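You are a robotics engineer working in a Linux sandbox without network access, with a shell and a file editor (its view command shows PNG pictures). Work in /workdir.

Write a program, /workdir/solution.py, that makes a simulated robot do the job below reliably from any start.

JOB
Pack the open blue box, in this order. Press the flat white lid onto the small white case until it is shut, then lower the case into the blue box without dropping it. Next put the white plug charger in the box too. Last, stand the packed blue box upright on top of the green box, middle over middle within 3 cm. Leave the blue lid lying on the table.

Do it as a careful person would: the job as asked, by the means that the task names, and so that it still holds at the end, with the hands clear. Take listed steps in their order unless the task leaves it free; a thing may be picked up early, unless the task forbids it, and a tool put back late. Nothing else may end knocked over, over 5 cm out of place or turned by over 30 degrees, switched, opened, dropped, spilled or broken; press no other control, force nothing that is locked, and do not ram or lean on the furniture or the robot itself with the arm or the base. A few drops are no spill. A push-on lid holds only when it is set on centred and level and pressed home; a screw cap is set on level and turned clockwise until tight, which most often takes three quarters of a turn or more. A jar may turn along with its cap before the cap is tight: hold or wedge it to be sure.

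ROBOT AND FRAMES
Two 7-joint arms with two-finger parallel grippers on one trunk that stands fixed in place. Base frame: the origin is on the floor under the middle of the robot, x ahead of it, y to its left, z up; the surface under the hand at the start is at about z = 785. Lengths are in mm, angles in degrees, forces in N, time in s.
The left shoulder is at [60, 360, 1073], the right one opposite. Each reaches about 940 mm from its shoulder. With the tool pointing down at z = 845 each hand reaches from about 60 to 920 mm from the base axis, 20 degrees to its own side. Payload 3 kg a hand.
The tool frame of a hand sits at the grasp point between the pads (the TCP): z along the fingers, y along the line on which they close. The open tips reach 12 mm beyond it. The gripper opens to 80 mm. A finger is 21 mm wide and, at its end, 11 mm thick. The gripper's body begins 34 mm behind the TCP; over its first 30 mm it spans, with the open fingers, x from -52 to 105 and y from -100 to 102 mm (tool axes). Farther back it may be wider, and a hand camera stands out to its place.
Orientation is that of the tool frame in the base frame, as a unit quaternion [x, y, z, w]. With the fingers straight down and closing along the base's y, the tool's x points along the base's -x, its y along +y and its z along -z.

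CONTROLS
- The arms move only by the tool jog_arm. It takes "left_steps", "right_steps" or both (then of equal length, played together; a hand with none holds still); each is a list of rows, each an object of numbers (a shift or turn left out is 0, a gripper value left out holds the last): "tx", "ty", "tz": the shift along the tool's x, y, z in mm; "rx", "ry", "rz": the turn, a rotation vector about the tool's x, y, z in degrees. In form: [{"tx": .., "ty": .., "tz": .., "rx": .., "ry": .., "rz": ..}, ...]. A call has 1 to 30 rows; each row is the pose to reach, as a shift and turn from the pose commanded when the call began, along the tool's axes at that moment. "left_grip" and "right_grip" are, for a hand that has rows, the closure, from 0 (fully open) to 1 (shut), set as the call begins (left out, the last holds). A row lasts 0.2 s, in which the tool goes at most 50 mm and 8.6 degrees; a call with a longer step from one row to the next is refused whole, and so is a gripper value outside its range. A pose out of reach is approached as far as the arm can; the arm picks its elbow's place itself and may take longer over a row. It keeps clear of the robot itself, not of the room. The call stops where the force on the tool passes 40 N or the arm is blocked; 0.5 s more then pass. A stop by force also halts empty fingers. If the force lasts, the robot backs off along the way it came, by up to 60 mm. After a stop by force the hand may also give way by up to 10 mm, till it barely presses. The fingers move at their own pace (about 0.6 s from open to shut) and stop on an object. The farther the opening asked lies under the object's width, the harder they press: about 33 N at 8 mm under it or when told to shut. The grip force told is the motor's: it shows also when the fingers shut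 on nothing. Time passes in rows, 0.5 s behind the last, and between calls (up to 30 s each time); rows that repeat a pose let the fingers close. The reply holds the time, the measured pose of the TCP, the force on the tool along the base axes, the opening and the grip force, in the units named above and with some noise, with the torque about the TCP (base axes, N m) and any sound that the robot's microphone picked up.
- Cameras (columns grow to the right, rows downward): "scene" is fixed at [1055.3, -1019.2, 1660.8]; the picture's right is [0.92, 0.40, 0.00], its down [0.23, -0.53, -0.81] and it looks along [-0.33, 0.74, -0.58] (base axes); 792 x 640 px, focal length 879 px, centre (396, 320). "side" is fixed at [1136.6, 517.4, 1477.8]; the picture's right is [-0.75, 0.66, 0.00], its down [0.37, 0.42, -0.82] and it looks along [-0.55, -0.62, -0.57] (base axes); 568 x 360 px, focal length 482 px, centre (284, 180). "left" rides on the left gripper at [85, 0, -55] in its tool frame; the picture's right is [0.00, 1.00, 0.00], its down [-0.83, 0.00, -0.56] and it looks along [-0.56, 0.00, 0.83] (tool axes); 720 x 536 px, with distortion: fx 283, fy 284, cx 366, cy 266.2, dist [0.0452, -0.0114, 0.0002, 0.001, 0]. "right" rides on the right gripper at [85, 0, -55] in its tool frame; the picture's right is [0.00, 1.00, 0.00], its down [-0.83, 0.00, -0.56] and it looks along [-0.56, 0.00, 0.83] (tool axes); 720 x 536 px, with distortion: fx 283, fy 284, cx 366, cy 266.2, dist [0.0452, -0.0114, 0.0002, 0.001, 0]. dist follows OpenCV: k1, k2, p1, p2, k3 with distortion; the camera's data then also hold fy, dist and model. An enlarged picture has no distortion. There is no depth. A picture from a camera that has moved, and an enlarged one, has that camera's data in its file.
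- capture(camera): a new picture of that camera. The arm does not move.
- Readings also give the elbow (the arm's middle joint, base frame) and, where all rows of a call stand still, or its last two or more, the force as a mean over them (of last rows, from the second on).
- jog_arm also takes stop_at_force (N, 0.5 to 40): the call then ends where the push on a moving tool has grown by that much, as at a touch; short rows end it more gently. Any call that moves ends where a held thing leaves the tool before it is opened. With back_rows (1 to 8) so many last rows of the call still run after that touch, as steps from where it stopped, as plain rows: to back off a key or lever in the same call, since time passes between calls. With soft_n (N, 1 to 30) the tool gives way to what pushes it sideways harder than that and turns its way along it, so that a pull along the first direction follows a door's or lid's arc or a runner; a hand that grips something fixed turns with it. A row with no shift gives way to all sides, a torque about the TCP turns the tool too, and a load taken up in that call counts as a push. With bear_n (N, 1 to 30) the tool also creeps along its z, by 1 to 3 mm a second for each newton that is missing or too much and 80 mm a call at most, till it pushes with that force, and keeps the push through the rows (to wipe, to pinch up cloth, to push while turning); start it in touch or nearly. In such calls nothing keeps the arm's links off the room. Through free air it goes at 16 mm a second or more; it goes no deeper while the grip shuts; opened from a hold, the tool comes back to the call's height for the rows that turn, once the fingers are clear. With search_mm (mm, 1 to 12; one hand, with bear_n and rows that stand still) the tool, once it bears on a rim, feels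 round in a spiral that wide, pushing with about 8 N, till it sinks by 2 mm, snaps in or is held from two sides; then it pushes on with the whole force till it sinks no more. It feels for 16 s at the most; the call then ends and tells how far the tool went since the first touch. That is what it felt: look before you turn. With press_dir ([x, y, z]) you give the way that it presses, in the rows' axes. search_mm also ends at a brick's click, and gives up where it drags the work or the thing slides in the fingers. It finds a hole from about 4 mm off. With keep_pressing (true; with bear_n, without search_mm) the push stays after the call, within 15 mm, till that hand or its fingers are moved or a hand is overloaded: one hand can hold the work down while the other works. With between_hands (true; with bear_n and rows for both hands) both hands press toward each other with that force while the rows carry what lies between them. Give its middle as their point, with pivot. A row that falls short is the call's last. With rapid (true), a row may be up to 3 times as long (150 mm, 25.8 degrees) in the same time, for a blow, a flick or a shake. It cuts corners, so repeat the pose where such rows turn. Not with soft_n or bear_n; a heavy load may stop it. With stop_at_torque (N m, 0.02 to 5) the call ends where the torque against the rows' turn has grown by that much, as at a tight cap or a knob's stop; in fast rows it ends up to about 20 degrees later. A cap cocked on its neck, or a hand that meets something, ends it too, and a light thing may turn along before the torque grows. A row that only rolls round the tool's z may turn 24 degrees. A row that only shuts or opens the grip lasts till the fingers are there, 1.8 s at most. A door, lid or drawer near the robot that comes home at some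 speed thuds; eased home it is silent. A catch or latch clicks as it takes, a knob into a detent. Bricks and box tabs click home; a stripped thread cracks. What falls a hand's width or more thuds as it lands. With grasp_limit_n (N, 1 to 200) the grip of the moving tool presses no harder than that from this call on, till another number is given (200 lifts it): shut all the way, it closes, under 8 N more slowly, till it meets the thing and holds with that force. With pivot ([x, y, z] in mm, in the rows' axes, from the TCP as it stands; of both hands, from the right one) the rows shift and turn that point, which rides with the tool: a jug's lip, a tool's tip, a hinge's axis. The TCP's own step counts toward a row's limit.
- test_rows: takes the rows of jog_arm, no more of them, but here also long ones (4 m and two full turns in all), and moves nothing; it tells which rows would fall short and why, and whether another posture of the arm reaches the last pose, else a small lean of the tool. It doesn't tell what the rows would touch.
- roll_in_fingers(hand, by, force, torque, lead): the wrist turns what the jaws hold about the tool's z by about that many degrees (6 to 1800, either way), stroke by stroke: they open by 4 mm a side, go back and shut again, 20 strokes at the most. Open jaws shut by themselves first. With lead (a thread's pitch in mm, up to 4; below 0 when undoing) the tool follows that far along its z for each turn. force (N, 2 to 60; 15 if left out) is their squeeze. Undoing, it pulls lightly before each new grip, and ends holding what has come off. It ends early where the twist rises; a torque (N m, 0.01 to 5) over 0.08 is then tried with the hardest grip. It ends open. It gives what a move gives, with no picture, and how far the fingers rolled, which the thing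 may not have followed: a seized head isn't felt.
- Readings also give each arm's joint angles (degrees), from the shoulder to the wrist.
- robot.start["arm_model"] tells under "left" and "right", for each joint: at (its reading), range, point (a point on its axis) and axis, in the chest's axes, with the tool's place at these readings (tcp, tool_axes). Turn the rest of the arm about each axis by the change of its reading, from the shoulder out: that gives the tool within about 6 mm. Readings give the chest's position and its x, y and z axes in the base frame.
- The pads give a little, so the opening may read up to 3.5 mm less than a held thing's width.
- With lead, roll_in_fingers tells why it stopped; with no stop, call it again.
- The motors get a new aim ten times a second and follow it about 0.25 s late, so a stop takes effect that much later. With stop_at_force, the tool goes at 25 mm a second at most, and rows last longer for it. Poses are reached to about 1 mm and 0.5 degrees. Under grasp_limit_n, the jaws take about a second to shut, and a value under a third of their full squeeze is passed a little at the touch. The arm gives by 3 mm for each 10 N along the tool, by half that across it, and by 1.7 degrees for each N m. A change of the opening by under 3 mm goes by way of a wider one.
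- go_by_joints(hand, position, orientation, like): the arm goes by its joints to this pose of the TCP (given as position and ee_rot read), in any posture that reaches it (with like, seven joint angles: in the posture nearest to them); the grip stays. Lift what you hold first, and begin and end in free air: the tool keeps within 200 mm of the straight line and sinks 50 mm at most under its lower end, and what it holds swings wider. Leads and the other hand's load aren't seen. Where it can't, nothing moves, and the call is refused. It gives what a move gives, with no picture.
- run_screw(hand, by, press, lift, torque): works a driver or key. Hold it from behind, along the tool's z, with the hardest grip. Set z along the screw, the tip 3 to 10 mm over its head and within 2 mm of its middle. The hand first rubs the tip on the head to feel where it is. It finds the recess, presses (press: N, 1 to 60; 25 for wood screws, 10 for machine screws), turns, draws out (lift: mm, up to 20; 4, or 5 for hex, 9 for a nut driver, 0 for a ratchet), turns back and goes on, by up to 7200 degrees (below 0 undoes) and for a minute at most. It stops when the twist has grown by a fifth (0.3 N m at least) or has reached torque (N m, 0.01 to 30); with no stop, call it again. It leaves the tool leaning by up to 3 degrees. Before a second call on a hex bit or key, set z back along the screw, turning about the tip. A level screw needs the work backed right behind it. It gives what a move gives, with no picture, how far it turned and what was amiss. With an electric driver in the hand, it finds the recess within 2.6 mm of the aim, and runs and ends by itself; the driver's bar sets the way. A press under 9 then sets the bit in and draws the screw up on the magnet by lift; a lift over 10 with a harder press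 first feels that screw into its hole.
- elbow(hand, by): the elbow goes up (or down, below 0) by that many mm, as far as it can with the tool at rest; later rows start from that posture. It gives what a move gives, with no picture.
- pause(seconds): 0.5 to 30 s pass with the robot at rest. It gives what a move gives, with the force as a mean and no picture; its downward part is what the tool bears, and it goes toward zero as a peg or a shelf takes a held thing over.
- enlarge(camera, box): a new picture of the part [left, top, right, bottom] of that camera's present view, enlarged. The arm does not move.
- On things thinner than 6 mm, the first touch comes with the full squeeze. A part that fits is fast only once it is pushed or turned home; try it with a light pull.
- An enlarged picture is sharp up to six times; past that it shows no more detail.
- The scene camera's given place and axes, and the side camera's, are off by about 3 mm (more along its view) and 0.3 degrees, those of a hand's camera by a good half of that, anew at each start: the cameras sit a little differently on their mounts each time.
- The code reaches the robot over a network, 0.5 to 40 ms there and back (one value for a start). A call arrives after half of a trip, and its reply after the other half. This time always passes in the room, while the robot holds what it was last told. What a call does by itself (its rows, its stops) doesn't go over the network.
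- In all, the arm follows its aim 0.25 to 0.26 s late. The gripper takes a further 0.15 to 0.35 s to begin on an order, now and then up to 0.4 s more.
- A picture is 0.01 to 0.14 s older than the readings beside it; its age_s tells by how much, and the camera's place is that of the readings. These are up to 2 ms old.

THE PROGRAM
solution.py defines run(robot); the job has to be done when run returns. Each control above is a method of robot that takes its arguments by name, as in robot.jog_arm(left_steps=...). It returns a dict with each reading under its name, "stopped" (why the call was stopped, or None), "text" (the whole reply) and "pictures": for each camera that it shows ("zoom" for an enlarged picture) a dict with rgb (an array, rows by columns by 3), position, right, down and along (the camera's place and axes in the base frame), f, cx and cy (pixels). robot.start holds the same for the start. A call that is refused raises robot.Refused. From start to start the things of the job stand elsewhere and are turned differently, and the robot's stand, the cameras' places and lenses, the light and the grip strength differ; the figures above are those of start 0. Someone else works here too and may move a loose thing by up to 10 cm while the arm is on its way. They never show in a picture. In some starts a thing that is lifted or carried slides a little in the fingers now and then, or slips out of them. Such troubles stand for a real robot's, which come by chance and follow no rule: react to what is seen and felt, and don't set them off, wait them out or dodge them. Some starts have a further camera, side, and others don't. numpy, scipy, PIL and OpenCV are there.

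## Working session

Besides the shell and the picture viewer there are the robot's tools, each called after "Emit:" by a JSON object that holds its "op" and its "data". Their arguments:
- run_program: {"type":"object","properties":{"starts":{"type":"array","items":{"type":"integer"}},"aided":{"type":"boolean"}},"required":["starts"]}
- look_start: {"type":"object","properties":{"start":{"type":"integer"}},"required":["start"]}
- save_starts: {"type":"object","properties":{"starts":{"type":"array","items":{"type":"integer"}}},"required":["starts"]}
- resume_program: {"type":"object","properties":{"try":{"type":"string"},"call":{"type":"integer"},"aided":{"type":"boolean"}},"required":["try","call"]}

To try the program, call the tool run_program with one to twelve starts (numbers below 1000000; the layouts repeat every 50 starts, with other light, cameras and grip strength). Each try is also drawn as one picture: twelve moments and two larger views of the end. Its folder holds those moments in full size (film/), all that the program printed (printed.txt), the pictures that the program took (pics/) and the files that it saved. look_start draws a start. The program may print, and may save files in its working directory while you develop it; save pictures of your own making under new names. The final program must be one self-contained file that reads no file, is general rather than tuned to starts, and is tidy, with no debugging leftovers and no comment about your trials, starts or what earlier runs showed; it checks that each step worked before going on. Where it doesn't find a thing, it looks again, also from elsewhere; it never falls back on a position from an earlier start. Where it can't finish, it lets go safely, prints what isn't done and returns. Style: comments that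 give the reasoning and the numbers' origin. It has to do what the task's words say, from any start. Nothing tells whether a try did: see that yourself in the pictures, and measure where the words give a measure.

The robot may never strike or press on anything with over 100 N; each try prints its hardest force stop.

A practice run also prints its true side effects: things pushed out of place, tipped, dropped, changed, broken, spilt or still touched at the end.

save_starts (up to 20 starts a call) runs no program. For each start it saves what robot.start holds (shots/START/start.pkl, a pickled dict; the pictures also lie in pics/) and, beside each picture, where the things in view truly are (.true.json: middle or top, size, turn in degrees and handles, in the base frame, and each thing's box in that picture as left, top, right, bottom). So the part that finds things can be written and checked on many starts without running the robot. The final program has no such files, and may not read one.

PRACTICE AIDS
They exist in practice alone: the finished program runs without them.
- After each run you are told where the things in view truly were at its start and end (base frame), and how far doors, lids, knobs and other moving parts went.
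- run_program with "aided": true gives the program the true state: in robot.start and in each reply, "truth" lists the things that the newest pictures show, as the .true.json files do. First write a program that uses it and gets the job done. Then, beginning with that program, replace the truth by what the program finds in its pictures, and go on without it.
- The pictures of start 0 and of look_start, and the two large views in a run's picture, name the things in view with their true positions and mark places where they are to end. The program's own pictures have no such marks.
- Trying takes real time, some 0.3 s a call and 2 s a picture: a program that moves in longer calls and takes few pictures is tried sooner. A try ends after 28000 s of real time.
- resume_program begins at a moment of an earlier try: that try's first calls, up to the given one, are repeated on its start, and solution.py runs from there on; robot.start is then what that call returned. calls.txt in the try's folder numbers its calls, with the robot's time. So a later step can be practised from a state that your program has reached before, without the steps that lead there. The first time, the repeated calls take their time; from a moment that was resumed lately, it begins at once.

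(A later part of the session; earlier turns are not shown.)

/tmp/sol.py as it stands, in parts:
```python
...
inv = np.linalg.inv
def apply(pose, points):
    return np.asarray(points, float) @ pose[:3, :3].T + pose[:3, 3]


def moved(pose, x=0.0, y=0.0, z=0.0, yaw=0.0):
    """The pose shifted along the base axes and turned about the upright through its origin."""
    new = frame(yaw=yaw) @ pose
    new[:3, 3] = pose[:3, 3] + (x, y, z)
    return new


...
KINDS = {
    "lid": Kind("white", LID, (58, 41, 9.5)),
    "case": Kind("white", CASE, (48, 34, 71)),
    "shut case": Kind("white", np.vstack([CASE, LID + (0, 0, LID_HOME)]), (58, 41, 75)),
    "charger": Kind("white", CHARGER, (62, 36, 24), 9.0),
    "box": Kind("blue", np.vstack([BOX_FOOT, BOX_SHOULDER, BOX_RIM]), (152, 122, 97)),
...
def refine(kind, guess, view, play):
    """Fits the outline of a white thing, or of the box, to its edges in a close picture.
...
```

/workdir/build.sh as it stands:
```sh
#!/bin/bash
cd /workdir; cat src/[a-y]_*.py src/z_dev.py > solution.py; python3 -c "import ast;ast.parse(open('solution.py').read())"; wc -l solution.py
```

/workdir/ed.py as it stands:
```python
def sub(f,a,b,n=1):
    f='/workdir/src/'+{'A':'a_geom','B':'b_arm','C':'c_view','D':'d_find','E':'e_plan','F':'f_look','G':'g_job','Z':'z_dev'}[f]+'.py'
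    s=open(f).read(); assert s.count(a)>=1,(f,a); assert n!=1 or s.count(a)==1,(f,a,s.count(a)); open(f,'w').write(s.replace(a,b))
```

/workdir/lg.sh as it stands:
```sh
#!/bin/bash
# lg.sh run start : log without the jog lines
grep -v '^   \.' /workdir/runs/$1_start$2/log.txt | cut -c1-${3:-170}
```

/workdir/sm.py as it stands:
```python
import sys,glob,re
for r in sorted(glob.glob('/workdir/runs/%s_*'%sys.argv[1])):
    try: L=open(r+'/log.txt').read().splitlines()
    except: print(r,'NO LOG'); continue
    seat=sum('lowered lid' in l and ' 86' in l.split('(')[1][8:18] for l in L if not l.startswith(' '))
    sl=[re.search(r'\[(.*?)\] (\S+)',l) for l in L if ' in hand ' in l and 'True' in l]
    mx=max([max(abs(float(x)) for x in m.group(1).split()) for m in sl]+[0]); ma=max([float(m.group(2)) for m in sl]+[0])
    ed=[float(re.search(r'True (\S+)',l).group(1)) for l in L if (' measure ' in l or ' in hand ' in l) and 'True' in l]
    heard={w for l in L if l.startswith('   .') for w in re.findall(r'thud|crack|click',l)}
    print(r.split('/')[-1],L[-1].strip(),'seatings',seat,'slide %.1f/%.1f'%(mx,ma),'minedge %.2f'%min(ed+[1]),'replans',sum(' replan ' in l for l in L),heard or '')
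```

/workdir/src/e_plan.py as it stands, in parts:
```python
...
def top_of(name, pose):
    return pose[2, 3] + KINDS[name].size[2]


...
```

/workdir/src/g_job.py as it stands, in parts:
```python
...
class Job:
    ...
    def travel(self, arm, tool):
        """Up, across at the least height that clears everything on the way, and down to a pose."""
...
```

View /tmp/a.png

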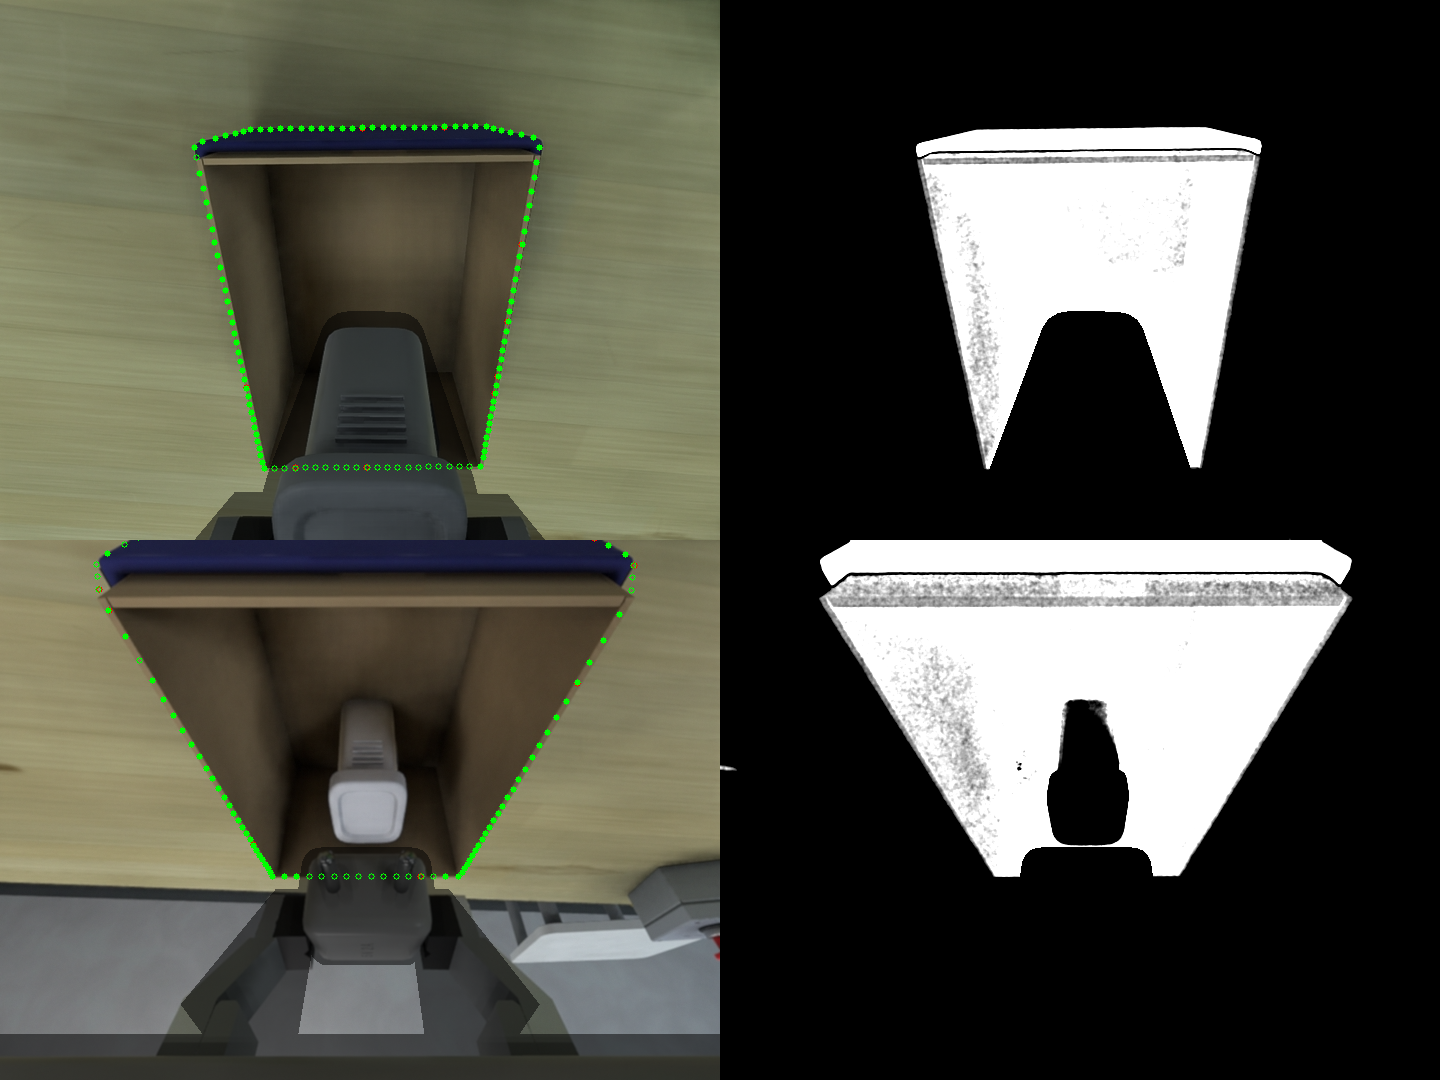

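```bash
cd /workdir; python3 - <<'E'
from ed import sub
sub('C','''    best = (None, 0.0)
    for guess in guesses:
        best = max(best, refine(kind, guess, view, play), key=lambda result: result[1])
        if best[1] > 0.88:
''','''    best = (None, -1.0)
    for guess in guesses:
        pose, share = refine(kind, guess, view, play)
        if share > best[1] + 0.05:             # the likelier guesses come first, and win a tie
            best = (pose, share)
        if best[1] > 0.88:
''')
sub('G','''        hang = tool[2, 3] - (tool @ inv(arm.grasp.tool))[2, 3]
        self.travel(arm, moved(tool, *(box - tool)[:2, 3], top_of("box", box) + 30 + hang - tool[2, 3]))
''','''        # The fingers aim at a point 25 mm inside the box, with the load 30 mm over the rim.
        back = (25 + 30 + arm.grasp.tool[2, 3]) * tool[:3, 2] / tool[2, 2]
        self.travel(arm, moved(tool, *(apply(box, (0, 0, KINDS["box"].size[2] - 25)) + back - tool[:3, 3])))
''')
E
./build.sh
```

```text
1453 solution.py
```

Emit:
{"op": "run_program", "data": {"starts": [200,201,202,203,204,205,206,207,208,210,213,236]}}

```text
start 200: the program ran to its end; ended at 238 s after 127 calls; force stops 0; side effects: none; picture: runs/020_start200/film.png
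truly, at the start (base frame, mm): small case middle [873.0, -48.0, 820.0], turned -126.0 degrees; box middle [751.0, -238.0, 833.0], turned 97.0 degrees; plug charger middle [884.0, -295.0, 797.0], turned 103.0 degrees; box middle [562.0, 169.0, 824.0], turned -145.0 degrees; stop button middle [844.0, 358.0, 884.0], slid to 0.0 (shut 0.0, open 6.0)
truly, at the end (base frame, mm): small case middle [531.0, 152.0, 903.0], turned -148.0 degrees; box middle [560.0, 169.0, 912.0], turned 122.0 degrees; plug charger middle [586.0, 184.0, 880.0], turned -149.0 degrees; box middle [562.0, 169.0, 824.0], turned -145.0 degrees; box lid middle [370.0, -472.0, 798.0], turned 90.0 degrees; small case lid middle [531.0, 152.0, 938.0], turned 32.0 degrees; curled paper middle [630.0, -489.0, 803.0]
truly, parts that move: stop button slides from 0 (shut) to 6 (open) mm: 0 at the start, 0 to 0 on the way, 0 at the end; right table drawer slides from 0 (shut) to 340 (open) mm: 0 at the start, 0 to 0 on the way, 0 at the end; middle table drawer slides from 0 (shut) to 340 (open) mm: 0 at the start, 0 to 0 on the way, 0 at the end
Done.

start 201: the program ran to its end; ended at 218 s after 122 calls; force stops 0; side effects: none; picture: runs/020_start201/film.png
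truly, at the start (base frame, mm): small case middle [901.0, -190.0, 820.0], turned -3.0 degrees; box middle [678.0, -323.0, 833.0], turned -48.0 degrees; plug charger middle [887.0, -435.0, 797.0], turned 77.0 degrees; box middle [435.0, -282.0, 824.0], turned -125.0 degrees; curled paper middle [580.0, -539.0, 803.0]; box lid middle [320.0, -570.0, 798.0], turned 90.0 degrees
truly, at the end (base frame, mm): small case middle [457.0, -252.0, 903.0], turned 57.0 degrees; box middle [438.0, -281.0, 912.0], turned -33.0 degrees; plug charger middle [422.0, -308.0, 880.0], turned 57.0 degrees; box middle [435.0, -282.0, 824.0], turned -125.0 degrees; small case lid middle [457.0, -252.0, 938.0], turned 57.0 degrees; box lid middle [320.0, -570.0, 798.0], turned 90.0 degrees; curled paper middle [580.0, -539.0, 803.0]
truly, parts that move: right table drawer slides from 0 (shut) to 340 (open) mm: 0 at the start, 0 to 0 on the way, 0 at the end; stop button slides from 0 (shut) to 6 (open) mm: 0 at the start, 0 to 0 on the way, 0 at the end; middle table drawer slides from 0 (shut) to 340 (open) mm: 0 at the start, 0 to 0 on the way, 0 at the end
Done.

start 202: the program ran to its end; ended at 170 s after 97 calls; force stops 0; side effects: none; picture: runs/020_start202/film.png
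truly, at the start (base frame, mm): small case middle [682.0, 26.0, 820.0], turned -119.0 degrees; box middle [795.0, -392.0, 833.0], turned 88.0 degrees; plug charger middle [675.0, -96.0, 797.0], turned -107.0 degrees; box middle [419.0, -183.0, 824.0], turned 5.0 degrees; curled paper middle [580.0, -489.0, 803.0]; box lid middle [320.0, -533.0, 798.0], turned 90.0 degrees
truly, at the end (base frame, mm): small case middle [457.0, -177.0, 903.0], turned -173.0 degrees; box middle [420.0, -179.0, 912.0], turned 96.0 degrees; plug charger middle [393.0, -184.0, 880.0], turned -174.0 degrees; box middle [419.0, -183.0, 824.0], turned 5.0 degrees; box lid middle [320.0, -533.0, 798.0], turned 90.0 degrees; small case lid middle [457.0, -177.0, 938.0], turned -173.0 degrees; curled paper middle [580.0, -489.0, 803.0]; turntable switch middle [546.0, -765.0, 835.0], turned to -9.0 degrees (shut -9.0, open 9.0); turntable platter middle [410.0, -830.0, 837.0], turned to -0.0 degrees (shut 0.0, open 360.0)
truly, parts that move: turntable switch turns from -9 (shut) to 9 (open) degrees: -9 at the start, -9 to -9 on the way, -9 at the end; turntable platter turns from 0 (shut) to 360 (open) degrees: -0 at the start, -0 to -0 on the way, -0 at the end; right table drawer slides from 0 (shut) to 340 (open) mm: 0 at the start, 0 to 0 on the way, 0 at the end; stop button slides from 0 (shut) to 6 (open) mm: 0 at the start, 0 to 0 on the way, 0 at the end; middle table drawer slides from 0 (shut) to 340 (open) mm: 0 at the start, 0 to 0 on the way, 0 at the end
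Done.

start 203: the program ran to its end; ended at 276 s after 137 calls; force stops 0; side effects: none; picture: runs/020_start203/film.png
truly, at the start (base frame, mm): small case middle [824.0, 215.0, 820.0], turned -16.0 degrees; box middle [889.0, -290.0, 833.0], turned 8.0 degrees; plug charger middle [766.0, 73.0, 797.0], turned -82.0 degrees; box middle [586.0, 131.0, 824.0], turned -75.0 degrees
truly, at the end (base frame, mm): small case middle [619.0, 144.0, 903.0], turned 15.0 degrees; box middle [585.0, 134.0, 912.0], turned 104.0 degrees; plug charger middle [556.0, 127.0, 880.0], turned 14.0 degrees; box middle [586.0, 131.0, 824.0], turned -75.0 degrees; box lid middle [370.0, -442.0, 798.0], turned 90.0 degrees; curled paper middle [630.0, -489.0, 803.0]
truly, parts that move: stop button slides from 0 (shut) to 6 (open) mm: 0 at the start, 0 to 0 on the way, 0 at the end; right table drawer slides from 0 (shut) to 340 (open) mm: 0 at the start, 0 to 0 on the way, 0 at the end
Done.

start 204: the program ran to its end; ended at 182 s after 115 calls; force stops 0; side effects: none; picture: runs/020_start204/film.png
truly, at the start (base frame, mm): small case middle [743.0, 255.0, 820.0], turned -44.0 degrees; box middle [619.0, -153.0, 833.0], turned 26.0 degrees; plug charger middle [593.0, -15.0, 797.0], turned -13.0 degrees; box middle [442.0, 180.0, 824.0], turned 161.0 degrees; stop button middle [794.0, 358.0, 884.0], slid to 0.0 (shut 0.0, open 6.0)
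truly, at the end (base frame, mm): small case middle [408.0, 195.0, 903.0], turned -20.0 degrees; box middle [440.0, 183.0, 912.0], turned 70.0 degrees; plug charger middle [465.0, 173.0, 880.0], turned -20.0 degrees; box middle [442.0, 180.0, 824.0], turned 161.0 degrees; box lid middle [320.0, -434.0, 798.0], turned 90.0 degrees; small case lid middle [408.0, 195.0, 938.0], turned 160.0 degrees; curled paper middle [580.0, -489.0, 803.0]; turntable switch middle [546.0, -765.0, 835.0], turned to -9.0 degrees (shut -9.0, open 9.0)
truly, parts that move: stop button slides from 0 (shut) to 6 (open) mm: 0 at the start, 0 to 0 on the way, 0 at the end; right table drawer slides from 0 (shut) to 340 (open) mm: 0 at the start, 0 to 0 on the way, 0 at the end; turntable switch turns from -9 (shut) to 9 (open) degrees: -9 at the start, -9 to -9 on the way, -9 at the end; middle table drawer slides from 0 (shut) to 340 (open) mm: 0 at the start, 0 to 0 on the way, 0 at the end; turntable platter turns from 0 (shut) to 360 (open) degrees: -0 at the start, -0 to -0 on the way, -0 at the end
Done.

start 205: the program ran to its end; ended at 137 s after 80 calls; force stops 0; side effects: none; picture: runs/020_start205/film.png
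truly, at the start (base frame, mm): small case middle [769.0, 67.0, 820.0], turned 102.0 degrees; box middle [622.0, -178.0, 833.0], turned 143.0 degrees; plug charger middle [803.0, -91.0, 797.0], turned 172.0 degrees; box middle [430.0, 69.0, 824.0], turned 124.0 degrees; stop button middle [794.0, 358.0, 884.0], slid to 0.0 (shut 0.0, open 6.0); stop button box middle [827.0, 373.0, 827.0], turned 24.0 degrees
truly, at the end (base frame, mm): small case middle [409.0, 98.0, 903.0], turned 124.0 degrees; box middle [430.0, 69.0, 912.0], turned -146.0 degrees; plug charger middle [447.0, 46.0, 880.0], turned -56.0 degrees; box middle [430.0, 69.0, 824.0], turned 124.0 degrees; box lid middle [367.0, -350.0, 798.0], turned 90.0 degrees; curled paper middle [580.0, -489.0, 803.0]; small case lid middle [409.0, 98.0, 938.0], turned 124.0 degrees; turntable switch middle [546.0, -765.0, 835.0], turned to -9.0 degrees (shut -9.0, open 9.0)
truly, parts that move: stop button slides from 0 (shut) to 6 (open) mm: 0 at the start, 0 to 0 on the way, 0 at the end; turntable switch turns from -9 (shut) to 9 (open) degrees: -9 at the start, -9 to -9 on the way, -9 at the end; turntable platter turns from 0 (shut) to 360 (open) degrees: -0 at the start, -0 to -0 on the way, -0 at the end; right table drawer slides from 0 (shut) to 340 (open) mm: 0 at the start, 0 to 0 on the way, 0 at the end; middle table drawer slides from 0 (shut) to 340 (open) mm: 0 at the start, 0 to 0 on the way, 0 at the end
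Done.

start 206: the program ran to its end; ended at 243 s after 166 calls; force stops 0; side effects: none; picture: runs/020_start206/film.png
truly, at the start (base frame, mm): small case middle [809.0, -190.0, 820.0], turned -102.0 degrees; box middle [534.0, -309.0, 833.0], turned 100.0 degrees; plug charger middle [728.0, 103.0, 797.0], turned 105.0 degrees; box middle [445.0, 44.0, 824.0], turned 99.0 degrees; stop button middle [794.0, 358.0, 884.0], slid to 0.0 (shut 0.0, open 6.0); small case lid middle [820.0, 121.0, 790.0], turned 90.0 degrees; box lid middle [320.0, -429.0, 798.0], turned 90.0 degrees; curled paper middle [580.0, -489.0, 803.0]; stop button box middle [827.0, 372.0, 827.0], turned 24.0 degrees
truly, at the end (base frame, mm): small case middle [412.0, 37.0, 903.0], turned -172.0 degrees; box middle [446.0, 42.0, 912.0], turned 99.0 degrees; plug charger middle [476.0, 46.0, 880.0], turned -171.0 degrees; box middle [445.0, 44.0, 824.0], turned 99.0 degrees; box lid middle [320.0, -429.0, 798.0], turned 90.0 degrees; curled paper middle [580.0, -489.0, 803.0]; turntable switch middle [545.0, -765.0, 835.0], turned to -9.0 degrees (shut -9.0, open 9.0)
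truly, parts that move: stop button slides from 0 (shut) to 6 (open) mm: 0 at the start, 0 to 0 on the way, 0 at the end; right table drawer slides from 0 (shut) to 340 (open) mm: 0 at the start, 0 to 0 on the way, 0 at the end; middle table drawer slides from 0 (shut) to 340 (open) mm: 0 at the start, 0 to 0 on the way, 0 at the end; turntable switch turns from -9 (shut) to 9 (open) degrees: -9 at the start, -9 to -9 on the way, -9 at the end; turntable platter turns from 0 (shut) to 360 (open) degrees: -0 at the start, -0 to -0 on the way, -0 at the end
Setback: the lid does not go onto the case
Done.

start 207: the program ran to its end; ended at 168 s after 106 calls; force stops 0; side effects: none; picture: runs/020_start207/film.png
truly, at the start (base frame, mm): small case middle [683.0, 120.0, 820.0], turned -120.0 degrees; box middle [511.0, -215.0, 833.0], turned 43.0 degrees; plug charger middle [746.0, -299.0, 797.0], turned -93.0 degrees; box middle [425.0, 329.0, 824.0], turned -8.0 degrees; curled paper middle [580.0, -439.0, 803.0]
truly, at the end (base frame, mm): small case middle [389.0, 333.0, 903.0], turned 169.0 degrees; box middle [424.0, 326.0, 912.0], turned 80.0 degrees; plug charger middle [450.0, 322.0, 880.0], turned -10.0 degrees; box middle [425.0, 329.0, 824.0], turned -8.0 degrees; small case lid middle [389.0, 333.0, 938.0], turned -10.0 degrees; box lid middle [320.0, -385.0, 798.0], turned 90.0 degrees; curled paper middle [580.0, -439.0, 803.0]; turntable switch middle [545.0, -715.0, 835.0], turned to -9.0 degrees (shut -9.0, open 9.0); turntable platter middle [410.0, -780.0, 837.0], turned to -0.0 degrees (shut 0.0, open 360.0); scan turntable middle [435.0, -780.0, 809.0], turned 90.0 degrees
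truly, parts that move: turntable switch turns from -9 (shut) to 9 (open) degrees: -9 at the start, -9 to -9 on the way, -9 at the end; turntable platter turns from 0 (shut) to 360 (open) degrees: -0 at the start, -0 to -0 on the way, -0 at the end; stop button slides from 0 (shut) to 6 (open) mm: 0 at the start, 0 to 0 on the way, 0 at the end; right table drawer slides from 0 (shut) to 340 (open) mm: 0 at the start, 0 to 0 on the way, 0 at the end; middle table drawer slides from 0 (shut) to 340 (open) mm: 0 at the start, 0 to 0 on the way, 0 at the end
Setback: the fingers missed the charger
Done.

start 208: the program ran to its end; ended at 164 s after 92 calls; force stops 0; side effects: none; picture: runs/020_start208/film.png
truly, at the start (base frame, mm): small case middle [884.0, 187.0, 820.0], turned 17.0 degrees; box middle [600.0, -173.0, 833.0], turned 166.0 degrees; plug charger middle [746.0, 128.0, 797.0], turned -70.0 degrees; box middle [495.0, 374.0, 824.0], turned -115.0 degrees; stop button middle [794.0, 358.0, 884.0], slid to 0.0 (shut 0.0, open 6.0); stop button box middle [827.0, 373.0, 827.0], turned 24.0 degrees
truly, at the end (base frame, mm): small case middle [465.0, 389.0, 903.0], turned 154.0 degrees; box middle [497.0, 374.0, 912.0], turned -116.0 degrees; plug charger middle [524.0, 361.0, 880.0], turned -26.0 degrees; box middle [495.0, 374.0, 824.0], turned -115.0 degrees; small case lid middle [465.0, 389.0, 938.0], turned 154.0 degrees; box lid middle [320.0, -314.0, 798.0], turned 90.0 degrees; curled paper middle [580.0, -489.0, 803.0]; turntable switch middle [546.0, -765.0, 835.0], turned to -9.0 degrees (shut -9.0, open 9.0); turntable platter middle [410.0, -830.0, 837.0], turned to -0.0 degrees (shut 0.0, open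 360.0)
truly, parts that move: stop button slides from 0 (shut) to 6 (open) mm: 0 at the start, 0 to 0 on the way, 0 at the end; turntable platter turns from 0 (shut) to 360 (open) degrees: -0 at the start, -0 to -0 on the way, -0 at the end; right table drawer slides from 0 (shut) to 340 (open) mm: 0 at the start, 0 to 0 on the way, 0 at the end; middle table drawer slides from 0 (shut) to 340 (open) mm: 0 at the start, 0 to 0 on the way, 0 at the end; turntable switch turns from -9 (shut) to 9 (open) degrees: -9 at the start, -9 to -9 on the way, -9 at the end
Done.

start 210: the program ran to its end; ended at 160 s after 93 calls; force stops 0; side effects: none; picture: runs/020_start210/film.png
truly, at the start (base frame, mm): small case middle [630.0, 253.0, 820.0], turned -101.0 degrees; box middle [800.0, -295.0, 833.0], turned 76.0 degrees; plug charger middle [690.0, 114.0, 797.0], turned 177.0 degrees; box middle [392.0, -10.0, 824.0], turned 147.0 degrees; stop button middle [794.0, 358.0, 884.0], slid to 0.0 (shut 0.0, open 6.0); box lid middle [320.0, -397.0, 798.0], turned 90.0 degrees; stop button box middle [827.0, 372.0, 827.0], turned 24.0 degrees
truly, at the end (base frame, mm): small case middle [377.0, -39.0, 903.0], turned -121.0 degrees; box middle [395.0, -9.0, 912.0], turned 149.0 degrees; plug charger middle [411.0, 17.0, 880.0], turned -121.0 degrees; box middle [392.0, -10.0, 824.0], turned 147.0 degrees; box lid middle [320.0, -397.0, 798.0], turned 90.0 degrees; curled paper middle [580.0, -489.0, 803.0]; turntable switch middle [545.0, -765.0, 835.0], turned to -9.0 degrees (shut -9.0, open 9.0)
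truly, parts that move: stop button slides from 0 (shut) to 6 (open) mm: 0 at the start, 0 to 0 on the way, 0 at the end; turntable switch turns from -9 (shut) to 9 (open) degrees: -9 at the start, -9 to -9 on the way, -9 at the end; right table drawer slides from 0 (shut) to 340 (open) mm: 0 at the start, 0 to 0 on the way, 0 at the end; middle table drawer slides from 0 (shut) to 340 (open) mm: 0 at the start, 0 to 0 on the way, 0 at the end
Done.

start 213: the program ran to its end; ended at 162 s after 104 calls; force stops 0; side effects: none; picture: runs/020_start213/film.png
truly, at the start (base frame, mm): small case middle [683.0, -108.0, 820.0], turned 97.0 degrees; box middle [541.0, -175.0, 833.0], turned -32.0 degrees; plug charger middle [715.0, -11.0, 797.0], turned -130.0 degrees; box middle [465.0, 228.0, 824.0], turned 82.0 degrees; curled paper middle [580.0, -489.0, 803.0]
truly, at the end (base frame, mm): small case middle [463.0, 193.0, 903.0], turned 84.0 degrees; box middle [467.0, 228.0, 912.0], turned -6.0 degrees; plug charger middle [471.0, 259.0, 880.0], turned -96.0 degrees; box middle [465.0, 228.0, 824.0], turned 82.0 degrees; box lid middle [320.0, -466.0, 798.0], turned 90.0 degrees; small case lid middle [463.0, 193.0, 938.0], turned 85.0 degrees; curled paper middle [580.0, -489.0, 803.0]; turntable switch middle [546.0, -765.0, 835.0], turned to -9.0 degrees (shut -9.0, open 9.0)
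truly, parts that move: turntable switch turns from -9 (shut) to 9 (open) degrees: -9 at the start, -9 to -9 on the way, -9 at the end; stop button slides from 0 (shut) to 6 (open) mm: 0 at the start, 0 to 0 on the way, 0 at the end; middle table drawer slides from 0 (shut) to 340 (open) mm: 0 at the start, 0 to 0 on the way, 0 at the end; turntable platter turns from 0 (shut) to 360 (open) degrees: -0 at the start, -0 to -0 on the way, -0 at the end
Done.

start 236: the program ran to its end; ended at 163 s after 93 calls; force stops 0; side effects: none; picture: runs/020_start236/film.png
truly, at the start (base frame, mm): small case middle [854.0, -150.0, 820.0], turned 121.0 degrees; box middle [570.0, -151.0, 833.0], turned -84.0 degrees; plug charger middle [876.0, -233.0, 797.0], turned -171.0 degrees; box middle [334.0, 27.0, 824.0], turned -46.0 degrees; stop button middle [794.0, 308.0, 884.0], slid to 0.0 (shut 0.0, open 6.0); curled paper middle [580.0, -539.0, 803.0]; box lid middle [320.0, -441.0, 798.0], turned 90.0 degrees; small case lid middle [820.0, 109.0, 790.0], turned 90.0 degrees; stop button box middle [827.0, 322.0, 827.0], turned 24.0 degrees
truly, at the end (base frame, mm): small case middle [358.0, 54.0, 903.0], turned -135.0 degrees; box middle [334.0, 27.0, 912.0], turned -45.0 degrees; plug charger middle [314.0, 8.0, 880.0], turned -135.0 degrees; box middle [334.0, 27.0, 824.0], turned -46.0 degrees; box lid middle [320.0, -441.0, 798.0], turned 90.0 degrees; curled paper middle [580.0, -539.0, 803.0]
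truly, parts that move: stop button slides from 0 (shut) to 6 (open) mm: 0 at the start, 0 to 0 on the way, 0 at the end; right table drawer slides from 0 (shut) to 340 (open) mm: 0 at the start, 0 to 0 on the way, 0 at the end; middle table drawer slides from 0 (shut) to 340 (open) mm: 0 at the start, 0 to 0 on the way, 0 at the end
Done.
```

```bash
cd /workdir; python3 sm.py 020 | cut -d' ' -f1,7-; ./lg.sh 020 206 140 | sed -n '/closed lid/,/closed shut/p' | cut -d' ' -f1,3-; grep -B9 -A12 "SAY Set" runs/020_start207/log.txt | cut -c1-150
```

```text
020_start200 seatings 1 slide 3.1/0.8 minedge 0.89 replans 0 
020_start201 seatings 1 slide 1.4/0.8 minedge 0.85 replans 0 
020_start202 seatings 1 slide 2.5/1.1 minedge 0.90 replans 0 
020_start203 seatings 1 slide 1.8/0.8 minedge 0.90 replans 0 
020_start204 seatings 1 slide 2.7/1.0 minedge 0.80 replans 0 
020_start205 seatings 1 slide 2.5/0.7 minedge 0.87 replans 0 
020_start206 seatings 2 slide 2.3/1.6 minedge 0.87 replans 1 
020_start207 seatings 1 slide 2.2/1.0 minedge 0.81 replans 0 
020_start208 seatings 1 slide 2.5/1.0 minedge 0.80 replans 0 
020_start210 seatings 1 slide 1.5/0.8 minedge 0.81 replans 0 
020_start213 seatings 1 slide 2.5/0.7 minedge 0.88 replans 0 
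020_start236 seatings 1 slide 3.1/1.0 minedge 0.86 replans 0 
27 closed lid left (822.3 119.7 801.2 y0.2 t10) 57.40 cost 25 
30 measure case left (662.9 -80.4 785.0 y-90.1 t0) True 0.97 -1.26 
31 in hand lid left (671.1 -79.7 907.9 y89.7 t0) True 0.99 [ 1.1 -1.4  0.2] 0.28 
33 lowered lid (664.0 -79.5 872.3 y-0.2 t10) [ 0.1 -0.4  4.6] True 
36 measure case left (662.2 -81.6 785.0 y-90.3 t0) True 0.97 -1.54 
37 in hand lid left (678.6 -79.3 908.2 y89.6 t0) True 0.99 [ 0.1  0.4 -0.5] 0.17 
39 lowered lid (664.3 -80.2 872.2 y-0.2 t10) [0.9 0.5 4.9] True 
42 measure case left (662.7 -82.0 785.0 y-90.3 t0) True 0.97 -0.57 
43 in hand lid left (677.6 -81.5 905.9 y90.0 t0) True 0.99 [-0.1 -0.2  1.2] 0.14 
45 lowered lid (664.2 -80.5 872.0 y-0.2 t10) [-0.4  0.3  3.6] True 
48 measure case left (662.2 -81.4 785.0 y-90.4 t0) True 0.98 -1.82 
49 in hand lid left (677.3 -80.5 908.4 y-270.0 t0) True 0.99 [-0.4  0.3 -0.8] 0.13 
51 lowered lid (662.2 -81.4 872.0 y-0.2 t10) [ 0.3 -0.9  4.4] True 
54 measure case left (662.2 -81.5 785.0 y-90.3 t0) True 0.98 -2.01 
55 in hand lid left (678.0 -79.5 907.4 y89.9 t1) True 0.98 [-0.1  0.4 -0.6] 0.07 
57 lowered lid (664.4 -81.3 872.1 y0.2 t10) [ 0.  -0.3  5.1] True 
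60 measure case left (662.7 -81.3 785.0 y-90.1 t0) True 0.97 -1.47 
61 in hand lid left (676.2 -82.3 906.0 y89.9 t0) True 0.99 [ 0.2 -0.3 -0.1] 0.08 
63 lowered lid (662.0 -80.5 872.2 y0.3 t10) [-0.1 -0.1  5.3] True 
63 SAY Setback: the lid does not go onto the case 
68 survey missing [] [('green box', 1.03), ('box', 1.48), ('case', 0.84), ('charger', 1.23)] 
71 lowered lid (420.7 282.4 822.3 y60.4 t10) [ 1.   1.2 -3.1] False 
72 lowered lid (421.5 281.3 801.3 y60.3 t10) [1.8 0.1 0.9] True 
75 measure lid left (422.9 280.2 785.0 y-210.1 t0) True 1.00 -1.46 
81 survey missing [] [('green box', 2.15), ('box', 1.88), ('case', 1.03), ('lid', 1.3), ('charger', 1.24)] 
85 measure lid left (420.4 278.1 785.0 y-209.9 t0) True 1.00 -0.99 
88 closed lid left (421.4 277.7 798.7 y-29.7 t0) 40.60 cost 18 
91 measure case left (660.3 -80.3 785.0 y-90.2 t0) True 0.93 -0.85 
92 in hand lid left (661.1 -94.0 905.2 y89.7 t1) True 0.98 [ 2.3 -0.6  0.8] 1.05 
94 lowered lid (661.2 -84.2 869.0 y-90.2 t1) [ 0.3 -1.3  2.5] True 
97 measure case left (660.0 -79.4 785.0 y-90.2 t0) True 0.88 -1.10 
98 in hand lid left (659.9 -95.6 906.7 y89.8 t0) True 0.97 [-0.1  0.1  0.2] 0.12 
100 lowered lid (660.3 -81.7 865.8 y-90.2 t1) [-0.2  0.2 -0.9] True 
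102 press lid (658.3 -81.7 864.4 y-90.3 t1) True 
108 measure shut case right (658.3 -79.3 785.0 y89.9 t0) True 1.00 2.98 
111 closed shut case right (657.7 -79.6 860.1 y-269.9 t0) 40.50 cost 36 
   .48 r [ 381.6 -480.4 1119.6] o57.9 F[-0.8  0.4 -0.4] n5   {}
   .49 r [ 748.1 -287.1  908.2] o57.9 F[0.3 0.4 0.2] n11   {}
   .50 r [ 747.2 -288.   862.1] o57.9 F[-0.3 -0.5  0. ] n3   {}
51 91s measure charger right (744.3 -288.2 785.0 y-93.4 t0) True 0.96 -0.38 
   .52 r [ 744.  -288.8  844.5] o57.9 F[ 0.4  0.5 -0.1] n1   {}
   .53 r [ 745.9 -289.8  803.3] o57.9 F[0.1 0.3 0.1] n3   {}
   .54 r [ 745.8 -289.8  803.5] o0.0 F[-0.6  0.2 -0.1] n5   {}
   .55 r [ 745.8 -289.8  803.5] o58.4 F[ 0.3  0.5 -0.2] n5   {}
   .56 r [ 746.  -288.7  832.9] o58.4 F[-0.1  0.8 -1.2] n3   {}
56 99s SAY Setback: the fingers missed the charger 
   .57 r [ 744.6 -289.4  907.8] o58.4 F[-0.4  0.3 -1.1] n2   {}
   .58 r [ 379.2 -477.5 1120.6] o58.4 F[ 0.5 -0.7  0.1] n11   {}
63 103s identified charger (771.6 -224.3 785.0 y-93.8 t0) (770.9 -221.9 785.0 y-91.6 t0) 0.98 
63 103s survey missing [] [('green box', 2.08), ('box', 1.62), ('charger', 1.03)] 
   .64 r [ 378.9 -477.8 1121.1] o58.4 F[-0.4  0.   0.6] n5   {}
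   .65 r [ 768.5 -220.2  903.5] o58.4 F[-0.1  0.   1. ] n12   {}
   .66 r [ 772.9 -223.4  907.3] o58.4 F[-0.7 -1.1 -0.3] n1   {}
   .67 r [ 772.9 -224.1  865.4] o58.4 F[ 0.2 -0.4  0.6] n3   {}
68 119s measure charger right (768.6 -223.5 785.0 y-91.3 t0) True 0.96 0.00 
   .69 r [ 770.2 -224.   843. ] o58.4 F[-0.3  0.  -1. ] n1   {}
   .70 r [ 769.3 -224.2  804. ] o58.4 F[ 0.6 -0.2 -1. ] n3   {}
   .71 r [ 769.1 -223.8  804.2] o35.3 F[ 1.  -0.1 -0.3] n5   {}
```

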